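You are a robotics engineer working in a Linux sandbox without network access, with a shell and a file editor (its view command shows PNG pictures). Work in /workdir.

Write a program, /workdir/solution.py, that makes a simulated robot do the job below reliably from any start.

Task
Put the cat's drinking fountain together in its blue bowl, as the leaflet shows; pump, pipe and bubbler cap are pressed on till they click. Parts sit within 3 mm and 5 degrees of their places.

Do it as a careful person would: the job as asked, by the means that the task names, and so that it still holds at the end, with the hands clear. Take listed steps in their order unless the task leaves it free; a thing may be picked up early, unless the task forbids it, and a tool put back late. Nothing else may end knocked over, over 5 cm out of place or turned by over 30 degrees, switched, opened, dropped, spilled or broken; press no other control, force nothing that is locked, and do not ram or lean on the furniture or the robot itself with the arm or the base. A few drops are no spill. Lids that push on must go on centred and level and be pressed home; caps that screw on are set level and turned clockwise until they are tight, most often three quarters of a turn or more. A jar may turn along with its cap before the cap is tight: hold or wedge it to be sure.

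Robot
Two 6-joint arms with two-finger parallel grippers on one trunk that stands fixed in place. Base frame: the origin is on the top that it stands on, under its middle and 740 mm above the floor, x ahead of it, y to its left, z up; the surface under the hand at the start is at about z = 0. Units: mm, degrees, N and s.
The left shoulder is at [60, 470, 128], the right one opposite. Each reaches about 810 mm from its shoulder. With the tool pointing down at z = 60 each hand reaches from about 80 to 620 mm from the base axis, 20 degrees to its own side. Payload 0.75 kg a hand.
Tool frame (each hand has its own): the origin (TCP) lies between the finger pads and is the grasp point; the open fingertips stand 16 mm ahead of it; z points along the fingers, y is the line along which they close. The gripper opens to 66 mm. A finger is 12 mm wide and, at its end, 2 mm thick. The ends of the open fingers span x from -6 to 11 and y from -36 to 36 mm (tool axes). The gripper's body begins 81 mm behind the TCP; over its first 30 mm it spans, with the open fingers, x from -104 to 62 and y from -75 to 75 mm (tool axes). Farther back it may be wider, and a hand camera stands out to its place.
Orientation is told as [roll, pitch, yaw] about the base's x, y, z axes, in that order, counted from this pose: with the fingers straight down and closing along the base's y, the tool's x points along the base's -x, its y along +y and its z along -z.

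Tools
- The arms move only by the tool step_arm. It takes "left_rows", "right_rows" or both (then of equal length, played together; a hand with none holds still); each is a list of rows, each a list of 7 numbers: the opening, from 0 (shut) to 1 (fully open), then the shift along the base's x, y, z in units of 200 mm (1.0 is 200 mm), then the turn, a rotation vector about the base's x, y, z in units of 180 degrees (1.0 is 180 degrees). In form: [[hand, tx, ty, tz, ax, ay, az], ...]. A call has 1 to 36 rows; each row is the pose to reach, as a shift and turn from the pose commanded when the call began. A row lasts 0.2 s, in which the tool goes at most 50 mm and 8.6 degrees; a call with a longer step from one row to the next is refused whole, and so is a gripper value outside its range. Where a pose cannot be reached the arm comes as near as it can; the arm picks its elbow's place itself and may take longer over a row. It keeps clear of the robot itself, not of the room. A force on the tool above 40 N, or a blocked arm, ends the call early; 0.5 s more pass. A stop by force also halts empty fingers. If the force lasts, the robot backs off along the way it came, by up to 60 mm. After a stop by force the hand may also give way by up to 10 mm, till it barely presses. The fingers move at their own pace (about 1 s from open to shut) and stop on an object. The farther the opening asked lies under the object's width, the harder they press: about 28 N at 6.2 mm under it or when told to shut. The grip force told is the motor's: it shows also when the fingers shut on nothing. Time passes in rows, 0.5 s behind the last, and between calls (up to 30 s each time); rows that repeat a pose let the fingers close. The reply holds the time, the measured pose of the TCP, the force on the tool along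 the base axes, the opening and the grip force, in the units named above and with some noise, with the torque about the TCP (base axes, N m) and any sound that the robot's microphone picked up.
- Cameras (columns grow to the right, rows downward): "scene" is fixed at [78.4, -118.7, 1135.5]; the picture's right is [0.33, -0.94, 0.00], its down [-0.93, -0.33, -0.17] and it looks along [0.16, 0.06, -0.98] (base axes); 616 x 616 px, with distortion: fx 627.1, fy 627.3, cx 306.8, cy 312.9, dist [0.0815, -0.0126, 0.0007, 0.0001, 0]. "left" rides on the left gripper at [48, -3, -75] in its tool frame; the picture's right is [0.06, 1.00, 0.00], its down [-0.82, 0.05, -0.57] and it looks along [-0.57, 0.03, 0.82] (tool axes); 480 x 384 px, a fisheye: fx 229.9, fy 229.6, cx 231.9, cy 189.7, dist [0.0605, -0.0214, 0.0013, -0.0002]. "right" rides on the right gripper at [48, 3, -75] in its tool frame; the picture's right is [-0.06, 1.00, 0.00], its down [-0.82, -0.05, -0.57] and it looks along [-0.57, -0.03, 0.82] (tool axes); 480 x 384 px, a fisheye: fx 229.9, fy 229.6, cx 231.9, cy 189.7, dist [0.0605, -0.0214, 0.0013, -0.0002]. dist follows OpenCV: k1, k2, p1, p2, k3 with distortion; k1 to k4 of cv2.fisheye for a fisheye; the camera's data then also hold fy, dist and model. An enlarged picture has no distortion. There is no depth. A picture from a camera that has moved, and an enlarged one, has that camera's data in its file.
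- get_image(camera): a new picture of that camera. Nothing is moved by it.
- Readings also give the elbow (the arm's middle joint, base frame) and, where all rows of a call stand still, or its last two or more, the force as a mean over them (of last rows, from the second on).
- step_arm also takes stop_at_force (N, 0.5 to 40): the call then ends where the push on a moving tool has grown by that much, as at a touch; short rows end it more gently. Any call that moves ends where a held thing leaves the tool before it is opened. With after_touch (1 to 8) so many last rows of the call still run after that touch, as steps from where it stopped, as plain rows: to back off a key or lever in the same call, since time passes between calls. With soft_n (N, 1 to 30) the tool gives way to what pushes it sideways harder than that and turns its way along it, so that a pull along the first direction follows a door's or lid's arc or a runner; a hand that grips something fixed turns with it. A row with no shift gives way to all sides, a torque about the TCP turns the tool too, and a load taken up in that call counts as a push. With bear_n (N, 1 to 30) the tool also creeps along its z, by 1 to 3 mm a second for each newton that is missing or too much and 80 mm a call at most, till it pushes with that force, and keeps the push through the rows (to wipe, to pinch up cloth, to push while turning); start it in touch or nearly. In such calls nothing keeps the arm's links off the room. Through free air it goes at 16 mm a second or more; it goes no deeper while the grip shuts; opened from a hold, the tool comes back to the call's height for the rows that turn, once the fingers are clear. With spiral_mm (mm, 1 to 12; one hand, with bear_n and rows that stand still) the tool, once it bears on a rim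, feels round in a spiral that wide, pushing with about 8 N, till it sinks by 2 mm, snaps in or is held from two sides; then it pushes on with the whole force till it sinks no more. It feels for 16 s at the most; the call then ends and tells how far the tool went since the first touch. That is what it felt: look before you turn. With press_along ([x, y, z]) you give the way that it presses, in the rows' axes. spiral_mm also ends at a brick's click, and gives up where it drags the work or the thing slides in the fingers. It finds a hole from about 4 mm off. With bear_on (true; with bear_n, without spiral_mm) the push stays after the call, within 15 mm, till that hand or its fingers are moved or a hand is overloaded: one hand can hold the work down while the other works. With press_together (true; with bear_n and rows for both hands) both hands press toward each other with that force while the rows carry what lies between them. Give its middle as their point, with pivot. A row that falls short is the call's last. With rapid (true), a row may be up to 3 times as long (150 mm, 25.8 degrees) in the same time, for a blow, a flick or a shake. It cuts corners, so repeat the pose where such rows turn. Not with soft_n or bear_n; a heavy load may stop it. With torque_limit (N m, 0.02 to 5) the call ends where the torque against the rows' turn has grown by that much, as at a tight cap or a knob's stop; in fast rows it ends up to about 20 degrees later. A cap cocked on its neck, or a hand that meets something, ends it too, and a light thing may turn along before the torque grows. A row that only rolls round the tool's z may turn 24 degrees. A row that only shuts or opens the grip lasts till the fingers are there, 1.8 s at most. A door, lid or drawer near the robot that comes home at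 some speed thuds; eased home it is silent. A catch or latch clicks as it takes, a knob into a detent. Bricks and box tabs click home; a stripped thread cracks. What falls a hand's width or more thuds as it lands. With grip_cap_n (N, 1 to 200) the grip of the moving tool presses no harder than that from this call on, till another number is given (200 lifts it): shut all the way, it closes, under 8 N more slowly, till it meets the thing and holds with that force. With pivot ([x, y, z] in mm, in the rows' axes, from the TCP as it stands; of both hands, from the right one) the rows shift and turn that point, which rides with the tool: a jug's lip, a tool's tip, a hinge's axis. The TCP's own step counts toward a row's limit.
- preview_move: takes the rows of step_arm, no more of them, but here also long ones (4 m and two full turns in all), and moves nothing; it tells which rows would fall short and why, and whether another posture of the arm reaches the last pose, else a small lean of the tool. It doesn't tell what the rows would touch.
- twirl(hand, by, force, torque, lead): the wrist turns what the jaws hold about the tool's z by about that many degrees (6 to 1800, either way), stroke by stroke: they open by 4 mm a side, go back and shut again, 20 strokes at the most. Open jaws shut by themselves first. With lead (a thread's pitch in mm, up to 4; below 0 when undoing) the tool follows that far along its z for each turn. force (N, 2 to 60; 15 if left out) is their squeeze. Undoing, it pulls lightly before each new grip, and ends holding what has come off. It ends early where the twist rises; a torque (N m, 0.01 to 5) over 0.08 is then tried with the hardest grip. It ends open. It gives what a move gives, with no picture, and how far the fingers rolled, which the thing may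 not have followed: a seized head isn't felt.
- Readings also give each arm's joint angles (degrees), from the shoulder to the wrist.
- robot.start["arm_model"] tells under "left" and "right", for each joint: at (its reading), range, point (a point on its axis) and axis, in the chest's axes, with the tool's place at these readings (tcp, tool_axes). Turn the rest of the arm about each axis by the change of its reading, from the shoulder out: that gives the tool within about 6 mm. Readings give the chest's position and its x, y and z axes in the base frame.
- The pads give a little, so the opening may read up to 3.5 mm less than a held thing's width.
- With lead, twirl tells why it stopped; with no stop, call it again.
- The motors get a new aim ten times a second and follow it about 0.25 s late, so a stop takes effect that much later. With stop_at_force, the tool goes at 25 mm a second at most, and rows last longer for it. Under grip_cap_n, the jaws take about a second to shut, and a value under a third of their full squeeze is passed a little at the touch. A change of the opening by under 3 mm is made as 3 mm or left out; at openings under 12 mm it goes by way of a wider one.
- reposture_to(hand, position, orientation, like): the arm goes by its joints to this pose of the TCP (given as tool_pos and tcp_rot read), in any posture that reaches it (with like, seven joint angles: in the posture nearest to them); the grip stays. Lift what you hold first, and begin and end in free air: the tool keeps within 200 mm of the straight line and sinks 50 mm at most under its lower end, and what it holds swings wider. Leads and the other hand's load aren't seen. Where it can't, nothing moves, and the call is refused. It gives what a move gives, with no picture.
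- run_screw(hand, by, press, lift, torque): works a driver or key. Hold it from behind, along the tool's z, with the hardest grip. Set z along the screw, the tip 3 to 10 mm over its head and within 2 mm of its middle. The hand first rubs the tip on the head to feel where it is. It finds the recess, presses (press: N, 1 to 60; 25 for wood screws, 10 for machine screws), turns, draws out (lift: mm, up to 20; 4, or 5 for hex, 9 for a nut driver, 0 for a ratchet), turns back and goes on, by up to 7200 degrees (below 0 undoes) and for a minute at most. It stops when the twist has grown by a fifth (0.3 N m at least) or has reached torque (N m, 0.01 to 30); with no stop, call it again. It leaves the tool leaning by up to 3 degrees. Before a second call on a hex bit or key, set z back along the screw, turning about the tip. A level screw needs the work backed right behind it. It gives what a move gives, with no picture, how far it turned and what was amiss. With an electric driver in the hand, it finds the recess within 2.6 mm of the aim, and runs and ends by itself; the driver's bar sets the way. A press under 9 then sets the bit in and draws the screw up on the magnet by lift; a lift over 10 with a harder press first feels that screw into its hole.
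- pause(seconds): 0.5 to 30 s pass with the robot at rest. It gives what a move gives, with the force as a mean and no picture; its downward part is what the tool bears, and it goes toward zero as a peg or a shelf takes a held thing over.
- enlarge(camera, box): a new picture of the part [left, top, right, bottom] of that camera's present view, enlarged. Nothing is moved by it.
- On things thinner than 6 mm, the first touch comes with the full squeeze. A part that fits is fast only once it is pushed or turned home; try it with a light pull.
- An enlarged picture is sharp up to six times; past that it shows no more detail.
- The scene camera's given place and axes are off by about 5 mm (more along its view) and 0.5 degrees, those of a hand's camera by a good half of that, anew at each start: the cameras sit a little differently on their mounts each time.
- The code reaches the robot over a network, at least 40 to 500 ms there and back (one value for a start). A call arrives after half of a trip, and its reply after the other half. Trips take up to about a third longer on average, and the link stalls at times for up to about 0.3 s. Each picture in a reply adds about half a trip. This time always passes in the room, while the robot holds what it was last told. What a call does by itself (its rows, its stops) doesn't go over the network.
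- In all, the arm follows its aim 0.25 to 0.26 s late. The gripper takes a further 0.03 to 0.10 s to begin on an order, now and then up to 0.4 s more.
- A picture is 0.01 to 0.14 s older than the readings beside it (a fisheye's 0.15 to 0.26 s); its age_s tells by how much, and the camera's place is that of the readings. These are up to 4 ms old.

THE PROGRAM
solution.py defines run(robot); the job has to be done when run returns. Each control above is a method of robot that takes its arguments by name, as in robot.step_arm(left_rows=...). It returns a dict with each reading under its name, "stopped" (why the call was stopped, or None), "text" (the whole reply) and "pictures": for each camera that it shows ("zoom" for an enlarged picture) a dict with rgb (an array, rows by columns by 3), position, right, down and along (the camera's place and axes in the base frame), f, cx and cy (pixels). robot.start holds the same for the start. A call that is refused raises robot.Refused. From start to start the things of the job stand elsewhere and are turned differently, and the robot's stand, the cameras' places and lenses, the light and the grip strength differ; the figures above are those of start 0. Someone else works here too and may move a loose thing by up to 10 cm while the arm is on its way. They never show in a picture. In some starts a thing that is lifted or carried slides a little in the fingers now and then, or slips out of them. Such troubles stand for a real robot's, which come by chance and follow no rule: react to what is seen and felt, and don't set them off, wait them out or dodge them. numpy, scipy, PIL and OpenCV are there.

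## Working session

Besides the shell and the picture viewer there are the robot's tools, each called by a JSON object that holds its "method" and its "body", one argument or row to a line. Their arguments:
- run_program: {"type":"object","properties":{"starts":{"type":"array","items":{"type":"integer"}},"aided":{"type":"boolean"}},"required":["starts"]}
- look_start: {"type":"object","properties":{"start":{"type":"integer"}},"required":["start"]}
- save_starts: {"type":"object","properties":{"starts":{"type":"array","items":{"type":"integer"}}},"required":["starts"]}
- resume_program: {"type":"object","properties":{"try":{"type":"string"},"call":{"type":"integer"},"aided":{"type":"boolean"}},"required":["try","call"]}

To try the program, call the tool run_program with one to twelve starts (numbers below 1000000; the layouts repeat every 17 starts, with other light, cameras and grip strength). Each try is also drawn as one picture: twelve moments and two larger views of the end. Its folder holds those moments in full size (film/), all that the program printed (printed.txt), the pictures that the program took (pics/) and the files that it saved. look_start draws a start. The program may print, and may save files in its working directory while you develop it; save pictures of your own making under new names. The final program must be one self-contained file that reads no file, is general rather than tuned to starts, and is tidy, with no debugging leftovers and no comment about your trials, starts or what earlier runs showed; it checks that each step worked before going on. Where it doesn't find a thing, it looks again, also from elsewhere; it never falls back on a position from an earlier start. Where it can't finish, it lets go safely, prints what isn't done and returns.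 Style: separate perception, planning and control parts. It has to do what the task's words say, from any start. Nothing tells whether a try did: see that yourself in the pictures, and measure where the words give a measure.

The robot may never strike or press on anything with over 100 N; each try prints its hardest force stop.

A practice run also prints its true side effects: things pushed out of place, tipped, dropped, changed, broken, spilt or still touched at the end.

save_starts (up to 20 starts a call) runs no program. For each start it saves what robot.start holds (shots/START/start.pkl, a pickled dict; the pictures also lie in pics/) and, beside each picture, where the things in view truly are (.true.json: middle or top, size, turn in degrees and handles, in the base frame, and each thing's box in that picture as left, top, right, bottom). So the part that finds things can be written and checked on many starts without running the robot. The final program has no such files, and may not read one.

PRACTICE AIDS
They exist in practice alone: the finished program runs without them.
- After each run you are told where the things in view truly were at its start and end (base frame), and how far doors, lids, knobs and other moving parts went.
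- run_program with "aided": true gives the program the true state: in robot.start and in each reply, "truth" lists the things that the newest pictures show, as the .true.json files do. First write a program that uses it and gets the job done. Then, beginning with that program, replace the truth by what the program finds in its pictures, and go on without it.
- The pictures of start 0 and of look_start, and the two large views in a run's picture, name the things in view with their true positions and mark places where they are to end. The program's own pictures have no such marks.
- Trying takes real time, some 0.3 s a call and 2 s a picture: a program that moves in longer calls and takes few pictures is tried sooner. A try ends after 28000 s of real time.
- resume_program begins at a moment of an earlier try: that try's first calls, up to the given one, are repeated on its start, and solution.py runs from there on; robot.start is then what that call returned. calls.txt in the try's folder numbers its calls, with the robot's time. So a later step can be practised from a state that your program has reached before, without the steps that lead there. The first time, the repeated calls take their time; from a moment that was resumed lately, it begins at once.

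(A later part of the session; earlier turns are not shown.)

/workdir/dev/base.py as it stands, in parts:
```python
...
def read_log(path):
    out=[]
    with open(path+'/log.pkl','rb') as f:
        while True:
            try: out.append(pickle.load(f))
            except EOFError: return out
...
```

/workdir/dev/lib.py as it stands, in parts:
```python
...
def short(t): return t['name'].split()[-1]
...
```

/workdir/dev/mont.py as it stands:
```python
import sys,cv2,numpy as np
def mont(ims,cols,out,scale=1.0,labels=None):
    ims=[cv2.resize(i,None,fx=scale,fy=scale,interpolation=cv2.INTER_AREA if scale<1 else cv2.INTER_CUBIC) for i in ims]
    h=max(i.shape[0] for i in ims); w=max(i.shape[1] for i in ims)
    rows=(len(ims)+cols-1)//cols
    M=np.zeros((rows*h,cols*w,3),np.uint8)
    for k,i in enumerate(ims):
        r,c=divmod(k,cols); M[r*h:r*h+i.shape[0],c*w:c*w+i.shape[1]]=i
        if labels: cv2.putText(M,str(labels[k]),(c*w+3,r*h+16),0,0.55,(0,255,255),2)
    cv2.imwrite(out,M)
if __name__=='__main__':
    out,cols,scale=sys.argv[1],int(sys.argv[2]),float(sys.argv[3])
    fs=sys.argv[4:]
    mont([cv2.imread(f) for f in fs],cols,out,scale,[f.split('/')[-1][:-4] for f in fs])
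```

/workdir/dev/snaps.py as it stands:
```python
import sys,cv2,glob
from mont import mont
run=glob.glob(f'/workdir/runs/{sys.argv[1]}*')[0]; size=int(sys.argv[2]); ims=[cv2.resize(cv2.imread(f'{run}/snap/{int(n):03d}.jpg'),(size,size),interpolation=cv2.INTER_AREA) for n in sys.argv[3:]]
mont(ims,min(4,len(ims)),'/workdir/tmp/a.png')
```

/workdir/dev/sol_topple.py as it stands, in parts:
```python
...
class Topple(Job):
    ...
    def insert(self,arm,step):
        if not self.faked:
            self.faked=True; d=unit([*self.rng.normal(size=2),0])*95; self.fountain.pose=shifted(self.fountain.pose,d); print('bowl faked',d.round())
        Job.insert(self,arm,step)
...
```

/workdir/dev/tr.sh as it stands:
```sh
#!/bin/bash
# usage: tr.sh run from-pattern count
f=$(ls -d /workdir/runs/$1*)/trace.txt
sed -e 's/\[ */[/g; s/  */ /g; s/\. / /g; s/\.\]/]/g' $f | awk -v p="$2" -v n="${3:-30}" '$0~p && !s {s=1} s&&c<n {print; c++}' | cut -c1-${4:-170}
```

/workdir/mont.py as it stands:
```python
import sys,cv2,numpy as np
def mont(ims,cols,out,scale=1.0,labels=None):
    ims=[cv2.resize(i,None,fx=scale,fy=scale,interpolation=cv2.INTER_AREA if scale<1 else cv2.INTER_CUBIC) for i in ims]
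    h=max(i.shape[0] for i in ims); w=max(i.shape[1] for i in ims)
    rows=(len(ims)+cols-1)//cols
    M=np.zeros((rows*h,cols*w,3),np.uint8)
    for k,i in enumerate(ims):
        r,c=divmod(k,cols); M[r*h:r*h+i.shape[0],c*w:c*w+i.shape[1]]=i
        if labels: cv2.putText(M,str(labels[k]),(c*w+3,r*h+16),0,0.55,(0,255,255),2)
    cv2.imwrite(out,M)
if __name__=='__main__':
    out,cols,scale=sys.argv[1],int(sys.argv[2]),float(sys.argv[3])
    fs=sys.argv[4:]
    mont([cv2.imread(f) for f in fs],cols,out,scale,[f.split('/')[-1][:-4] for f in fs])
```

```bash
cd /workdir; dev/tr.sh 028_start3018 '===== pipe' 62 190; echo; grep -B12 -A3 'pump is not where' runs/028_start3016/trace.txt | sed -e 's/\[ */[/g; s/  */ /g' | cut -c1-130 | tail -12
```

```text
===== pipe left -70 1.9 227.1
travel left 3 [0.1 0.2 1.3 -0 0.3 0.2]
travel left 3 [-1.7 -0.1 0.3 0.3 0.1 -0 ]
 #109 fit pipe 0.41 379 [-1.1 3.3 -1.4 1.4 2.3 2.5] [512.5 373.3 10.8]
at 14 [1.2 -0.1 -0.3 0 -0.4 -0.6]
 #110 fit pipe 0.41 437 [-1.2 0.2 -0.4 1.2 2.3 0.2] [512 372.9 11.7]
at 0 [-0.8 0.3 -0.3 0.1 -0.9 1.3]
gap 16.7 33.0
 #111 #112 load pipe 0.50 0.50 3 136 [-1.6 -1.3 -0.3 1 1.9 -1.8] 16.7
travel left 4 [1.4 0.4 -1.6 0.3 -0 -0.1]
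travel left 4 [-0.6 -2.2 1.6 -0.4 -0.2 0.2]
travel left 4 [-1.2 -0.5 0.3 -0.1 0.2 -0.2]
 #113 #114 load pipe 0.47 0.55 3 163 [0.2 0.1 0 0.1 -0 -0.1] 16.7
 #115 fit bowl 0.71 341 [0.2 1.1 0.8 0.1 0.2 -0 ] [303.8 34.4 0.8]
travel left 2 [-0.5 -0 0.8 -0.1 0 0.1]
 #116 #117 load pipe 0.48 0.50 3 153 [-0.1 -0 0.2 -0 0.1 -0 ] 16.7
 #118 fit bowl 0.70 312 [0.2 0.3 0.4 0 0.1 0 ] [304.2 34.5 0.4]
 #119 #120 load pipe 0.50 0.52 3 135 [0.3 0.1 -0 -0 -0.1 -0 ] 16.7
 #121 fit bowl 0.67 318 [0.6 -0.5 -0 -0.2 -0.1 -0 ] [304.8 33.9 -0 ]
aligned [0.3 -0.3 0.7 -0.1 -0.5 0.8]
 truth [('bowl', [305.0, 30.0, 40.0], 0, [0.0, 80.0]), ('pipe', [305.0, 30.0, 106.0], 178, [61.0, 152.0])]
entered [0.4 0.1 1.7 0.4 -0.7 1.5] [-1.7, 2.1, 2.2] 16.7
pushed 7 {} [-0.3, -0.7, 4.9] [-0.1, -0.22, 0.02] [0.6 -0.3 1.7 0.1 -0.7 1.5]
pushed 14 {} [-0.7, 0.0, 15.9] [-0.02, -0.13, 0.06] [1.7 0.6 2 0.6 -1.3 1.2]
pushed 19 {} [2.8, -2.5, 18.7] [-0.09, -0.03, -0.12] [2.5 1.4 2 0.9 -2 0.9]
pushed 23 {} [-2.1, 0.5, 23.0] [-0.22, -0.05, 0.03] [3.7 2.5 2.3 1.5 -2.7 0.7]
pushed 27 {} [1.2, 0.2, 25.2] [-0.16, 0.1, -0.12] [5.1 3.8 3.4 2 -3.6 0.6]
pushed 30 {} [-0.4, 0.4, 26.9] [-0.14, 0.07, -0.19] [6.1 4 6.5 2.1 -4.3 0.3]
home [6.1 4.1 6.1 2 -4.5 0 ] [0.8, 0.3, -0.1] 16.7
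travel left 3 [-0.7 0.9 -0.7 0.3 0.2 -0.2]
travel left 3 [0.5 -0 0.3 0 0 -0.2]
 #122 fit bowl 0.57 1081 [0.7 -1.4 0.5 -0.2 -0.4 -0 ] [305.3 32.7 0.5]
 locate 0 0 0.14 155 [0.3 0.1 44.1 -1.5 0.1 -150 ]
 locate 0 1 0.15 159 [-0.1 -0.2 51.3 -1.2 -1.5 -150 ]
 locate 0 2 0.21 162 [-2.2 -5.8 57.9 4.2 5.4 -149.9]
 locate 1 0 0.21 155 [1.8 -5.9 54.6 12.9 -21 -147.7]
 locate 1 1 0.21 163 [-6.9 -0.9 54.2 17.3 -4.4 -149.1]
 locate 1 2 0.19 160 [-6.9 -0.5 54 19.5 11.4 -149.2]
 locate 1 3 0.18 156 [-3.7 -6.3 54.9 -2.1 10 -149.8]
 locate 1 4 0.19 160 [-1 -1 55.8 -16.2 7.9 -149.4]
 locate 1 5 0.20 161 [-0.4 -1.9 55.2 -21.7 -18.3 -148 ]
 locate 1 6 0.46 152 [8.2 3.8 52 11.6 -38.6 -145.3]
 locate 1 7 0.25 161 [3.9 -1.7 52.2 25.8 -18.6 -146.9]
 locate 1 8 0.22 158 [-1.2 -3 51.5 32 -5.5 -147.8]
 locate 1 9 0.21 134 [-3.9 -0.7 50.5 37.9 23.7 -144.7]
 locate 1 10 0.21 151 [5.6 4 52.3 9.2 33.9 -145.9]
 locate 1 11 0.23 153 [-4.7 -2.5 49.5 -3.5 33.6 -147.8]
 locate 1 12 0.20 153 [-3.4 -3 50.8 -29.7 13.3 -145.5]
 locate 1 13 0.21 154 [0.9 -3 51.3 -40 -0.9 -145 ]
 locate 1 14 0.23 159 [-2 -3.1 54.4 -25.7 -25.7 -145 ]
 locate 1 15 0.23 158 [3.8 -2.9 52.3 -5.2 -39.5 -143.9]
 locate 2 0 0.24 128 [47.1 9.4 8.3 4 -2 0 ]
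 locate 2 1 0.22 115 [38.6 11.8 9 -0.4 3.3 0 ]
 locate 2 2 0.18 122 [20.7 31.9 8.4 -0.7 -0.1 -0 ]
 locate 2 3 0.23 124 [-3 26 8.4 0.5 3 -0 ]
 locate 2 4 0.43 132 [-34 33.8 6.7 4 3.8 -0 ]
 locate 2 5 0.45 140 [-30.7 28.4 7.5 5.1 4.7 -0 ]
 locate 2 6 0.25 138 [-37.5 8.9 8.5 -0.9 4.3 0 ]
 locate 2 7 0.12 110 [-27.3 -28.1 9.5 3.9 4.3 0 ]
 locate 2 8 0.13 125 [-36.7 -43.4 7.9 0.2 2.5 -0 ]
 locate 2 9 0.17 104 [5.9 -47.8 8.6 3 6.7 0 ]
 locate 2 10 0.18 95 [25.9 -31.8 7.1 -3.8 -1.6 0 ]
```

```bash
cd /workdir; grep -n 'pipe' runs/028_start3018/trace.txt | sed -e 's/\[ */[/g; s/  */ /g' | cut -c1-130 | head -40; python - <<'E'
import sys; sys.path.insert(0,'dev')
from lib import *
seen=None
for m,k,r in read_log('runs/028_start3018'):
    for t in r.get('truth') or []:
        if short(t)=='pipe' and (t['centre'],t['yaw'],t['tilt'])!=seen: seen=(t['centre'],t['yaw'],t['tilt']); print(r.get('time_s'),seen)
E
```

```text
26: #18 fit pipe 0.14 266 [-0.4 2.3 -1.4 -0.1 -1. -0. ] [363.4 287. -1.4]
33: #22 fit pipe 0.84 67 [4.4 -3.1 2.1 0.2 0.4 0.4] [504.8 372.8 14.3]
34: #23 fit pipe 0.79 129 [-2. -2.2 3.1 0. 0. 3.1] [419.2 417.9 15.4]
35:FOUND pipe True [505.9 373.8 12.2]
45: #31 fit pipe 0.56 78 [-5. -1.4 3.6 -0.9 -1.6 -2.2] [510. 374.1 15.8]
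53: #36 fit pipe 0.58 64 [-6.2 1.7 16.3 -0.5 -0.7 1.5] [510.2 377.1 28.5]
127: #76 fit pipe 0.13 258 [4.4 0.5 -4.5 0.7 -1.3 -0. ] [374.7 287.1 -4.5]
222:===== pipe left -70 1.9 227.1
225: #109 fit pipe 0.41 379 [-1.1 3.3 -1.4 1.4 2.3 2.5] [512.5 373.3 10.8]
227: #110 fit pipe 0.41 437 [-1.2 0.2 -0.4 1.2 2.3 0.2] [512. 372.9 11.7]
230: #111 #112 load pipe 0.50 0.50 3 136 [-1.6 -1.3 -0.3 1. 1.9 -1.8] 16.7
234: #113 #114 load pipe 0.47 0.55 3 163 [0.2 0.1 0. 0.1 -0. -0.1] 16.7
237: #116 #117 load pipe 0.48 0.50 3 153 [-0.1 -0. 0.2 -0. 0.1 -0. ] 16.7
239: #119 #120 load pipe 0.50 0.52 3 135 [0.3 0.1 -0. -0. -0.1 -0. ] 16.7
242: truth [('bowl', [305.0, 30.0, 40.0], 0, [0.0, 80.0]), ('pipe', [305.0, 30.0, 106.0], 178, [61.0, 152.0])]
286: truth [('bowl', [305.0, 30.0, 40.0], 0, [0.0, 80.0]), ('pipe', [278.0, 54.0, 44.0], 132, [4.0, 84.0])]
287:===== pipe left 0 0.2 294.8
289: #124 fit pipe 0.09 471 [-2.3 1.9 -2.5 4.3 3.8 -0. ] [310.7 38.9 49.5]
290: #125 fit pipe 0.09 471 [-2.3 1.9 -2.5 4.3 3.8 -0.1] [310.7 38.9 49.5]
291:MISHAP ('the pipe is not where it was', array([312.95, 36.98, 51.97]))
326: truth [('bowl', [305.0, 30.0, 40.0], 0, [0.0, 80.0]), ('pipe', [278.0, 54.0, 44.0], 132, [4.0, 84.0])]
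327:===== pipe left 6 0.2 306.2
329: #128 fit pipe 0.14 460 [1.4 0.8 -1.2 -2.4 1.7 -0.1] [313. 37.9 49.5]
330: #129 fit pipe 0.08 454 [4.8 -4.4 -3.2 -8. -3.7 -0. ] [316.4 32.8 47.5]
331:MISHAP ('the pipe is not where it was', array([311.61, 37.16, 50.7 ]))
366: truth [('bowl', [305.0, 30.0, 40.0], 0, [0.0, 80.0]), ('pipe', [278.0, 54.0, 44.0], 132, [4.0, 84.0])]
401: truth [('bowl', [305.0, 30.0, 40.0], 0, [0.0, 80.0]), ('pipe', [278.0, 54.0, 44.0], 132, [4.0, 84.0])]
402:MISHAP ('the pipe is not at its place', array([303.13, 33.63, 0. ]))
629: truth [('bowl', [305.0, 30.0, 40.0], 0, [0.0, 80.0]), ('pipe', [278.0, 54.0, 44.0], 132, [4.0, 84.0])]
664: truth [('bowl', [305.0, 30.0, 40.0], 0, [0.0, 80.0]), ('pipe', [278.0, 54.0, 44.0], 132, [4.0, 84.0])]
665:===== pipe left 6 0.1 492.2
667: #283 fit pipe 0.10 478 [0.5 4.6 -0.8 -0.4 1.1 -0. ] [299.7 31.8 53. ]
668: #284 fit pipe 0.12 477 [0.9 3.5 -0.5 -1.7 1.6 -0.1] [300.1 30.7 53.2]
669:MISHAP ('the pipe is not where it was', array([299.18, 27.18, 53.76]))
704: truth [('bowl', [305.0, 30.0, 40.0], 0, [0.0, 80.0]), ('pipe', [278.0, 54.0, 44.0], 132, [4.0, 84.0])]
705:===== pipe left 6 0.1 503.4
707: #287 fit pipe 0.32 516 [0.8 -0.5 1.4 1.9 -0.6 -0. ] [274.3 62.1 9. ]
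708: #288 fit pipe 0.32 524 [2.6 -3.1 5.7 -1.6 -3.1 -0. ] [276.1 59.5 13.4]
709:MISHAP ('the pipe is not where it was', array([273.46, 62.56, 7.67]))
744: truth [('bowl', [305.0, 30.0, 40.0], 0, [0.0, 80.0]), ('pipe', [278.0, 54.0, 44.0], 132, [4.0, 84.0])]
0.0 ([475.0, 391.0, 11.0], -30.0, 92)
241.5 ([474.0, 390.0, 11.0], 8.0, 92)
243.3 ([477.0, 390.0, 66.0], 7.0, 91)
None ([477.0, 390.0, 67.0], 7.0, 91)
249.6 ([476.0, 391.0, 117.0], 7.0, 91)
254.6 ([306.0, 30.0, 199.0], 32.0, 179)
256.0 ([306.0, 30.0, 151.0], 32.0, 179)
260.7 ([305.0, 30.0, 132.0], 31.0, 179)
265.7 ([304.0, 31.0, 113.0], 30.0, 179)
266.5 ([305.0, 30.0, 112.0], 30.0, 179)
None ([305.0, 30.0, 112.0], 31.0, 179)
272.1 ([305.0, 30.0, 106.0], 31.0, 178)
273.2 ([305.0, 30.0, 93.0], 30.0, 179)
275.0 ([306.0, 30.0, 87.0], 30.0, 179)
276.8 ([305.0, 30.0, 87.0], 30.0, 180)
278.6 ([305.0, 30.0, 87.0], 30.0, 179)
283.9 ([305.0, 29.0, 87.0], 30.0, 179)
287.1 ([305.0, 30.0, 87.0], 30.0, 180)
288.7 ([278.0, 54.0, 44.0], 30.0, 132)
```

```bash
cd /workdir/dev; python snaps.py 028_start3018 400 22 23 31 109 110 112 120 122; cd ..; for d in runs/018_* runs/021_* runs/026_* runs/027_* runs/028_*; do echo -n "$(basename $d) "; grep -B3 'FOUND pipe' $d/trace.txt | grep 'fit pipe' | awk '{printf "%s/%s ", $4, $5}'; echo -n " | "; awk '/^===== pipe/{p=1} /^===== tray/{p=0} p' $d/trace.txt | grep 'fit pipe' | awk '{printf "%s ", $4}'; echo; done
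```

```text
018_start55 0.56/168 0.78/173  | 0.75 0.81 0.80 0.76 0.77 
018_start56 0.79/172 0.57/179  | 0.80 0.75 
018_start57 0.53/210 0.74/207 0.35/221  | 0.75 0.71 
018_start58 0.71/276 0.46/269  | 0.71 0.61 
018_start59 0.80/222 0.59/234  | 0.83 0.78 
018_start60 0.70/125  | 0.74 0.72 
018_start61 0.53/186 0.82/191  | 0.80 0.69 
018_start62 0.69/280 0.42/273  | 0.71 0.65 
018_start64 0.48/229 0.69/197  | 0.70 0.72 0.65 0.67 0.69 
018_start65 0.74/198 0.58/205  | 0.63 0.61 
018_start66 0.57/212 0.78/209  | 0.82 0.80 0.86 0.84 0.82 
018_start67 0.54/166 0.85/168  | 0.82 0.84 0.82 0.80 0.79 
021_start1000 0.78/195 0.59/205  | 0.75 0.67 
021_start1101 0.47/268 0.71/273 0.67/297 0.45/313  | 0.76 0.75 0.72 0.69 0.76 0.74 0.73 0.75 0.67 0.45 0.71 0.75 
021_start1202 0.75/169 0.50/199  | 0.84 0.76 0.75 0.72 0.72 
021_start1303 0.62/280 0.36/279  | 0.63 0.60 
021_start1404 0.53/185 0.84/190 0.59/252 0.76/243  | 0.04 0.04 0.59 0.76 0.79 0.77 
021_start1505 0.52/192 0.81/183  | 0.77 0.77 
021_start1606 0.75/220 0.57/230 0.74/303 0.46/315  | 0.09 0.08 0.74 0.46 
021_start1707 0.76/274 0.48/269  | 0.78 0.66 
021_start1808 0.55/205 0.78/203 0.34/220  | 0.77 0.76 
021_start1909 0.70/174 0.52/183  | 0.75 0.69 
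021_start2010 0.56/168 0.76/173  | 0.69 0.78 0.78 0.72 0.75 
021_start2111 0.52/276 0.44/270 0.67/192 0.50/194  | 0.04 0.04 0.67 0.50 0.66 0.58 
026_start3000 0.65/227 0.53/240  | 0.69 0.64 
026_start3001 0.51/192 0.79/183  | 0.78 0.75 
026_start3002 0.53/189 0.83/191  | 0.84 0.76 
026_start3003 0.60/277 0.34/272  | 0.63 0.59 
026_start3004 0.74/157 0.50/198  | 0.64 0.59 0.72 0.73 0.75 0.79 0.79 
026_start3005 0.48/265 0.73/270  | 0.83 0.83 
026_start3006 0.80/191 0.60/199  | 0.70 0.64 
026_start3007 0.60/210 0.78/209  | 0.80 0.78 0.83 0.82 0.80 
026_start3008 0.60/169 0.80/172  | 0.82 0.74 0.85 0.75 0.70 
026_start3009 0.82/201 0.57/202  | 0.83 0.80 
026_start3010 0.72/202 0.55/207  | 0.71 0.69 0.78 0.74 0.72 
026_start3011 0.77/161  | 0.75 0.69 
027_start3001 0.55/192 0.79/183  | 0.78 0.74 
027_start3005 0.48/265 0.74/270  | 0.83 0.81 
027_start3006 0.77/191 0.60/197  | 
027_start3011 0.76/159  | 0.75 0.71 
027_start3012 0.72/275 0.52/269  | 0.80 0.71 
027_start3013 0.55/164 0.74/175  | 0.77 0.85 0.84 0.80 0.79 
027_start3014 0.77/169 0.56/179  | 0.80 0.75 
027_start3015 0.54/205 0.77/203 0.36/216 0.49/207 0.82/207  | 0.03 0.04 0.49 0.82 0.78 0.74 
028_start3006 0.79/191 0.60/199  | 0.72 0.66 
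028_start3016 0.74/276 0.48/268  | 0.74 0.66 
028_start3017 0.72/222 0.57/234 0.72/266 0.52/268  | 0.78 0.72 0.52 0.77 0.72 
028_start3018 0.84/67 0.79/129  | 0.41 0.41 0.09 0.09 0.14 0.08 0.10 0.12 0.32 0.32 0.17 0.15 0.15 0.15 0.12 0.19 
```

View /workdir/tmp/a.png

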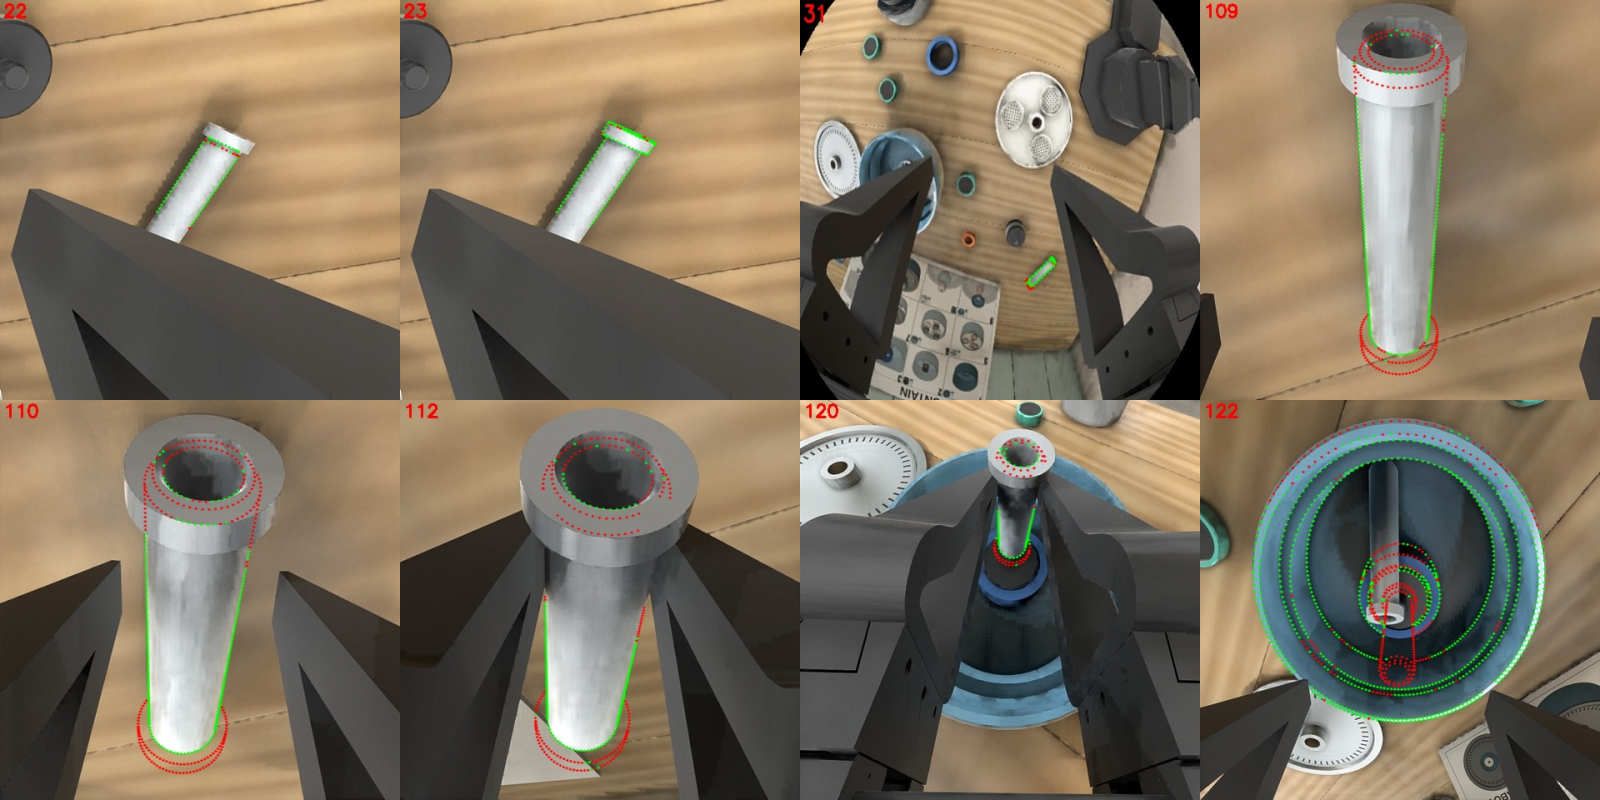

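```bash
cd /workdir && ls && wc -l src/*.py && cat src/l_scout.py
```

```text
dev
mont.py
pics
runs
shots
solution.py
src
start0
tmp
   113 src/a_geometry.py
   123 src/b_shapes.py
   229 src/c_edges.py
   105 src/d_hand.py
   159 src/e_world.py
   157 src/f_find.py
   326 src/h_plan.py
   235 src/k_arm.py
   243 src/l_scout.py
   429 src/m_job.py
  2119 total


# ======================================================================================
# Looking about: using the hands' cameras to keep the world up to date.
# ======================================================================================

# Places of the left hand over the table (x, y, heading, lean); the right hand's are their mirror images.
LOOKOUTS = (((330, 170, -10, -8), (170, 200, 10, -10), (450, 400, 0, 0)),
            ((230, 130, -65, -8), (400, 240, -55, 0), (400, 260, 45, 0), (290, 400, -20, -15)))
LOOKOUT_HEIGHT = 310.0
# Shares of a thing's edges that must show: if it was just seen there, if it is expected, if not, and to look no more.
GLIMPSED, FOUND, RECOGNISED, CLEAR = 0.28, 0.38, 0.5, 0.62


def slipped_poses(load):
    """Poses to which a held part may have swung, and a long one slid; but not up into the hand."""
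    shape = SHAPES[load.kind]
    slides = (0, -9, 9) if shape.height > 4 * shape.radius else (0,)
    places = [PINCH_POINT @ pose(rotation=rot_y(pivot)) @ inverse(PINCH_POINT) @ load.pose @ pose(UP * slide)
              for pivot, slide in product(range(-112, 113, 8), slides)]
    middle = UP * shape.height / 2
    return [place for place in places if apply(place, middle)[2] > apply(load.pose, middle)[2] - 15]


class Scout:
    """Finds the things, and checks on them from close by."""

    def __init__(self, world, arms, kinds):
        self.world, self.arms, self.needed = world, arms, Counter(kinds)
        self.fountain = Thing("bowl", pose())
        self.oriented = set()

    def missing(self):
        loads = [arm.load for arm in self.arms.values() if arm.load]
        return self.needed - Counter(thing.kind for thing in self.world.things + loads)

    def known(self, kind):
        return [thing for thing in self.world.things if thing.kind == kind]

    def other(self, arm):
        return next(other for other in self.arms.values() if other is not arm)

    def fit(self, view, thing, tries=200):
        """The thing's edges fitted to a view, near where it is expected."""
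        screens = [(other.model, other.pose) for other in self.world.things if other is not thing]
        screens += [(arm.load.model, arm.tool @ arm.load.pose) for arm in self.arms.values()
                    if arm.load and arm.load.model is not thing.model]
        fit = fit_model([view], thing.model, thing.pose, self.world.expected_spread(view, thing), screens, tries)
        snap(view, [(thing.model, fit.pose)], screens)  # dev
        trace("fit", thing.kind, "%.2f" % fit.support, fit.count, difference(fit.pose, thing.pose), fit.pose[:3, 3])  # dev
        return fit

    def observe(self, view, thing):
        """Corrects the world by a view of a known thing, and tells whether the thing was there."""
        fit = self.fit(view, thing)
        return fit.support > FOUND and self.world.update(view, thing, fit)

    def observe_again(self, view, thing, enough=FOUND):
        """Like observe, for a thing that may have been pushed since it was last seen."""
        for shift, turn, needed in ((1.5, 2, enough), (8, 8, RECOGNISED)):
            self.world.doubt(thing, thing.play(shift, turn))
            fit = self.fit(view, thing)
            if fit.support > needed and self.world.update(view, thing, fit):
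                return True
        return False

    def fit_load(self, view, load, place, shift, turn, squeeze=None, tries=150):
        """A held part's edges fitted to its hand's view, near a place in the fingers."""
        model = Pinched(SHAPES[load.kind], unit(place[1, :3] * [1, 1, 0]), squeeze) if squeeze else load.model
        rows = np.kron(np.eye(2), place[:3, :3].T) @ carried(place[:3, 3] - PINCH_POINT[:3, 3])
        rows = rows * [shift, 0.3 + shift / 2, shift, 0.8 + turn / 2, turn, 0.8 + turn / 2]
        screens = [(thing.model, thing.pose) for thing in self.world.things if thing is self.fountain]
        return fit_model([view], model, view.tool @ place, rows @ rows.T, screens, tries)

    def fit_slipped(self, arm):
        """The best fits of a held part that may have swung and slid far in the fingers."""
        load, places = arm.load, slipped_poses(arm.load)
        view = arm.look(np.vstack([load.model.corners(arm.tool @ place) for place in places]))
        for count in (4, 2, 2):
            fits = sorted((self.fit_load(view, load, place, 3, 4) for place in places), key=lambda fit: -fit.support)
            places = [inverse(view.tool) @ fit.pose for fit in fits[:count]]
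        snap(view, [(load.model, fits[0].pose)])  # dev
        return fits

    def fit_squeezed(self, view, load, rough, dent):
        """Refines a soft part's fit. Its size hardly tells its range, which stays as it was unless it has shifted."""
        fits = [self.fit_load(view, load, inverse(view.tool) @ rough.pose, 1.5, 1.6, share * dent, tries=30)
                for share in (0, 0.3, 0.55, 0.7, 0.85, 1.0)]
        trace("squeeze", ["%.2f" % f.support for f in fits])  # dev
        fit = max(fits, key=lambda option: option.support)
        before = apply(view.tool, load.pose[:3, 3])
        ray, shift = unit(before - view.pose[:3, 3]), fit.pose[:3, 3] - before
        fit.pose = shifted(fit.pose, -ray * (shift @ ray) * np.exp(-(np.cross(shift, ray) ** 2).sum() / 1.5))
        return fit

    def check_load(self, arm, view):
        """Measures how the held part sits in the fingers. Tells whether that could be made out."""
        load, hold = arm.load, HOLDS[arm.load.kind]
        dent = hold.soft * max(hold.width - arm.gap, 1.0)
        fit, *wider = (self.fit_load(view, load, load.pose, *doubt, 0.7 * dent) for doubt in ((0.8, 1.6), (4, 6)))
        if fit.count < 60:
            return True
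        if max(fit.support, wider[0].support) < (GLIMPSED if hold.soft else CLEAR):
            wider += self.fit_slipped(arm)
        best = max(wider, key=lambda option: option.support * (option.count > 60))
        if best.support > max(fit.support + 0.08, FOUND * (not hold.soft)):
            fit = best
        if hold.soft:
            fit = self.fit_squeezed(view, load, fit, dent)
        snap(view, [(load.model, fit.pose)])  # dev
        trace("load", load.kind, "%.2f %.2f" % (fit.support, best.support), len(wider), fit.count, difference(fit.pose, view.tool @ load.pose), arm.gap)  # dev
        if hold.soft and fit.support < 0.2:
            arm.drop_load()
        if not hold.soft and fit.support < FOUND:
            return False
        load.pose = inverse(view.tool) @ fit.pose
        return True

    def watch_load(self, view, arm):
        """Corrects the holding arm's errors by the other hand's view of its load."""
        thing = Thing(arm.load.kind, arm.tool @ arm.load.pose, arm.load.model)
        self.world.add(thing, [0.3, 0.3, 0.3, 0.4, 0.4, 1.0], holder=arm)
        self.observe(view, thing)
        self.world.remove(thing)

    def locate(self, view, shape, groups):
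        """Finds a part in the fountain near one of the poses; later groups serve only while nothing is clear.

        The very first pose is the one to be expected. Returns the part's pose in the fountain, or None.
        """
        fountain, part, best, score = self.fountain, Model([(shape, pose())]), None, FOUND + 0.07
        for rank, group in enumerate(groups):
            for index, (place, spread) in enumerate(group):
                fit = fit_model([view], part, fountain.pose @ place, spread, [(fountain.model, fountain.pose)], 250)
                place = inverse(fountain.pose) @ fit.pose
                trace("     locate", rank, index, "%.2f" % fit.support, fit.count, six_of(place))  # dev
                twin = any(body is shape and np.linalg.norm((at - place)[:3, 3]) < 10
                           for body, at in fountain.model.bodies)
                if fit.count > 30 and not twin and fit.support > score:
                    best, score = place, fit.support + 0.06 * (rank == index == 0)
            if score > CLEAR:
                break
        if best is not None: snap(view, [(part, fountain.pose @ best)], [(fountain.model, fountain.pose)])  # dev
        trace("inspect %.2f" % score, rank, None if best is None else six_of(best))  # dev
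        return best

    def identify(self, arm, guesses):
        """Takes a closer look at a blob. Returns the view, the best guess and its fit."""
        view = arm.look(np.vstack([thing.corners for thing in guesses]))
        fits = []
        for thing in guesses:
            self.world.add_sighted(thing, view)
            fits.append(self.fit(view, thing, tries=150))
            self.world.remove(thing)
        return (view, *max(zip(guesses, fits), key=lambda pair: pair[1].support))

    def discover(self, arm, overview, wanted, known):
        """Looks through the overview's blobs for wanted kinds of things; yields view, thing and fit for each."""
        tried = set()
        while True:
            free = overview.open_table(self.world, known)
            blob = next((blob for blob in overview.blobs(free) if blob.tobytes() not in tried), None)
            if blob is None:
                return
            tried.add(blob.tobytes())
            for toppled in (False, True):
                guesses = overview.guesses(blob, free, self.fountain.model, toppled)
                if any(thing.kind in wanted() for thing in guesses):
                    view, thing, fit = self.identify(arm, guesses)
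                    if fit.support > RECOGNISED:
                        if thing.kind in wanted():
                            yield view, thing, fit
                        break

    def take_in(self, view, thing, fit):
        if thing.kind == "bowl":
            if self.fountain in self.world.things:
                return self.world.update(view, self.fountain, fit)
            self.fountain.pose, thing = thing.pose, self.fountain
        self.world.add_sighted(thing, view)
        taken = self.world.update(view, thing, fit)
        trace("FOUND", thing.kind, taken, thing.pose[:3, 3])  # dev
        if not taken:
            self.world.remove(thing)
        return taken

    def recheck(self, overview):
        """Drops the things that don't show where they should. Returns those of them that may be there after all."""
        doubtful = []
        for thing in list(self.world.things):
            in_sight = overview.at(overview.view.clear, thing.corners).mean()
            if in_sight > 0.7 and not self.observe(overview.view, thing):
                self.world.remove(thing)
                if in_sight < 1 or overview.not_wood[overview.view.cover(thing.corners)].mean() > 0.3:
                    doubtful.append(thing)
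        return doubtful

    def examine(self, arm, overviews):
        """Brings the world in line with what the hand sees from where it is."""
        overview = Overview(arm.look())
        if arm not in self.oriented:
            if not any(self.take_in(*found) for found in self.discover(arm, overview, lambda: ["bowl"], [])):
                return
            self.oriented.add(arm)
        self.world.place_view(overview.view)
        doubtful = self.recheck(overview)
        if overviews is not None:
            overviews.append(overview)
            for earlier in overviews:
                self.world.place_view(earlier.view)
            self.world.leaflet = find_leaflet(overviews)
            trace("leaflet", None if self.world.leaflet is None else six_of(self.world.leaflet))  # dev
        for found in self.discover(arm, overview, self.missing, self.world.things):
            self.take_in(*found)
            self.world.place_view(overview.view)
        for thing in doubtful:
            gaps = [np.linalg.norm(other.corners.mean(0) - thing.corners.mean(0)) for other in self.world.things]
            if self.missing()[thing.kind] and min(gaps, default=np.inf) > 30:
                self.world.add_resting(thing)

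    def lookouts(self, spot):
        """Arms with free hands, and poses for them: first over the spot, if there is one, then all about."""
        arms = [arm for arm in self.arms.values() if not arm.load]
        if spot is not None:
            arms.sort(key=lambda arm: np.linalg.norm(arm.link.shoulder - spot))
            for slant, arm in product((8, 30), arms):
                yield arm, viewpoint(self.world, arm.side, spot * [1, 1, 0], 340, slant)
        for group, arm in product(LOOKOUTS * 2, arms):
            sign = np.sign(arm.link.shoulder[1])
            for x, y, heading, lean in group:
                yield arm, pose([x, y * sign, LOOKOUT_HEIGHT], tool_rotation(heading * sign, lean))

    def search(self, kind=None, spot=None):
        """Looks about till a part of the kind is known; with no kind, till the leaflet and all parts are."""
        overviews = None if kind else []
        for arm, tool in self.lookouts(spot):
            if tool is None:
                continue
            self.other(arm).park()
            arm.travel(tool)
            self.examine(arm, overviews)
            if self.known(kind) if kind else len(overviews) >= 5 and not self.missing():
                return
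```

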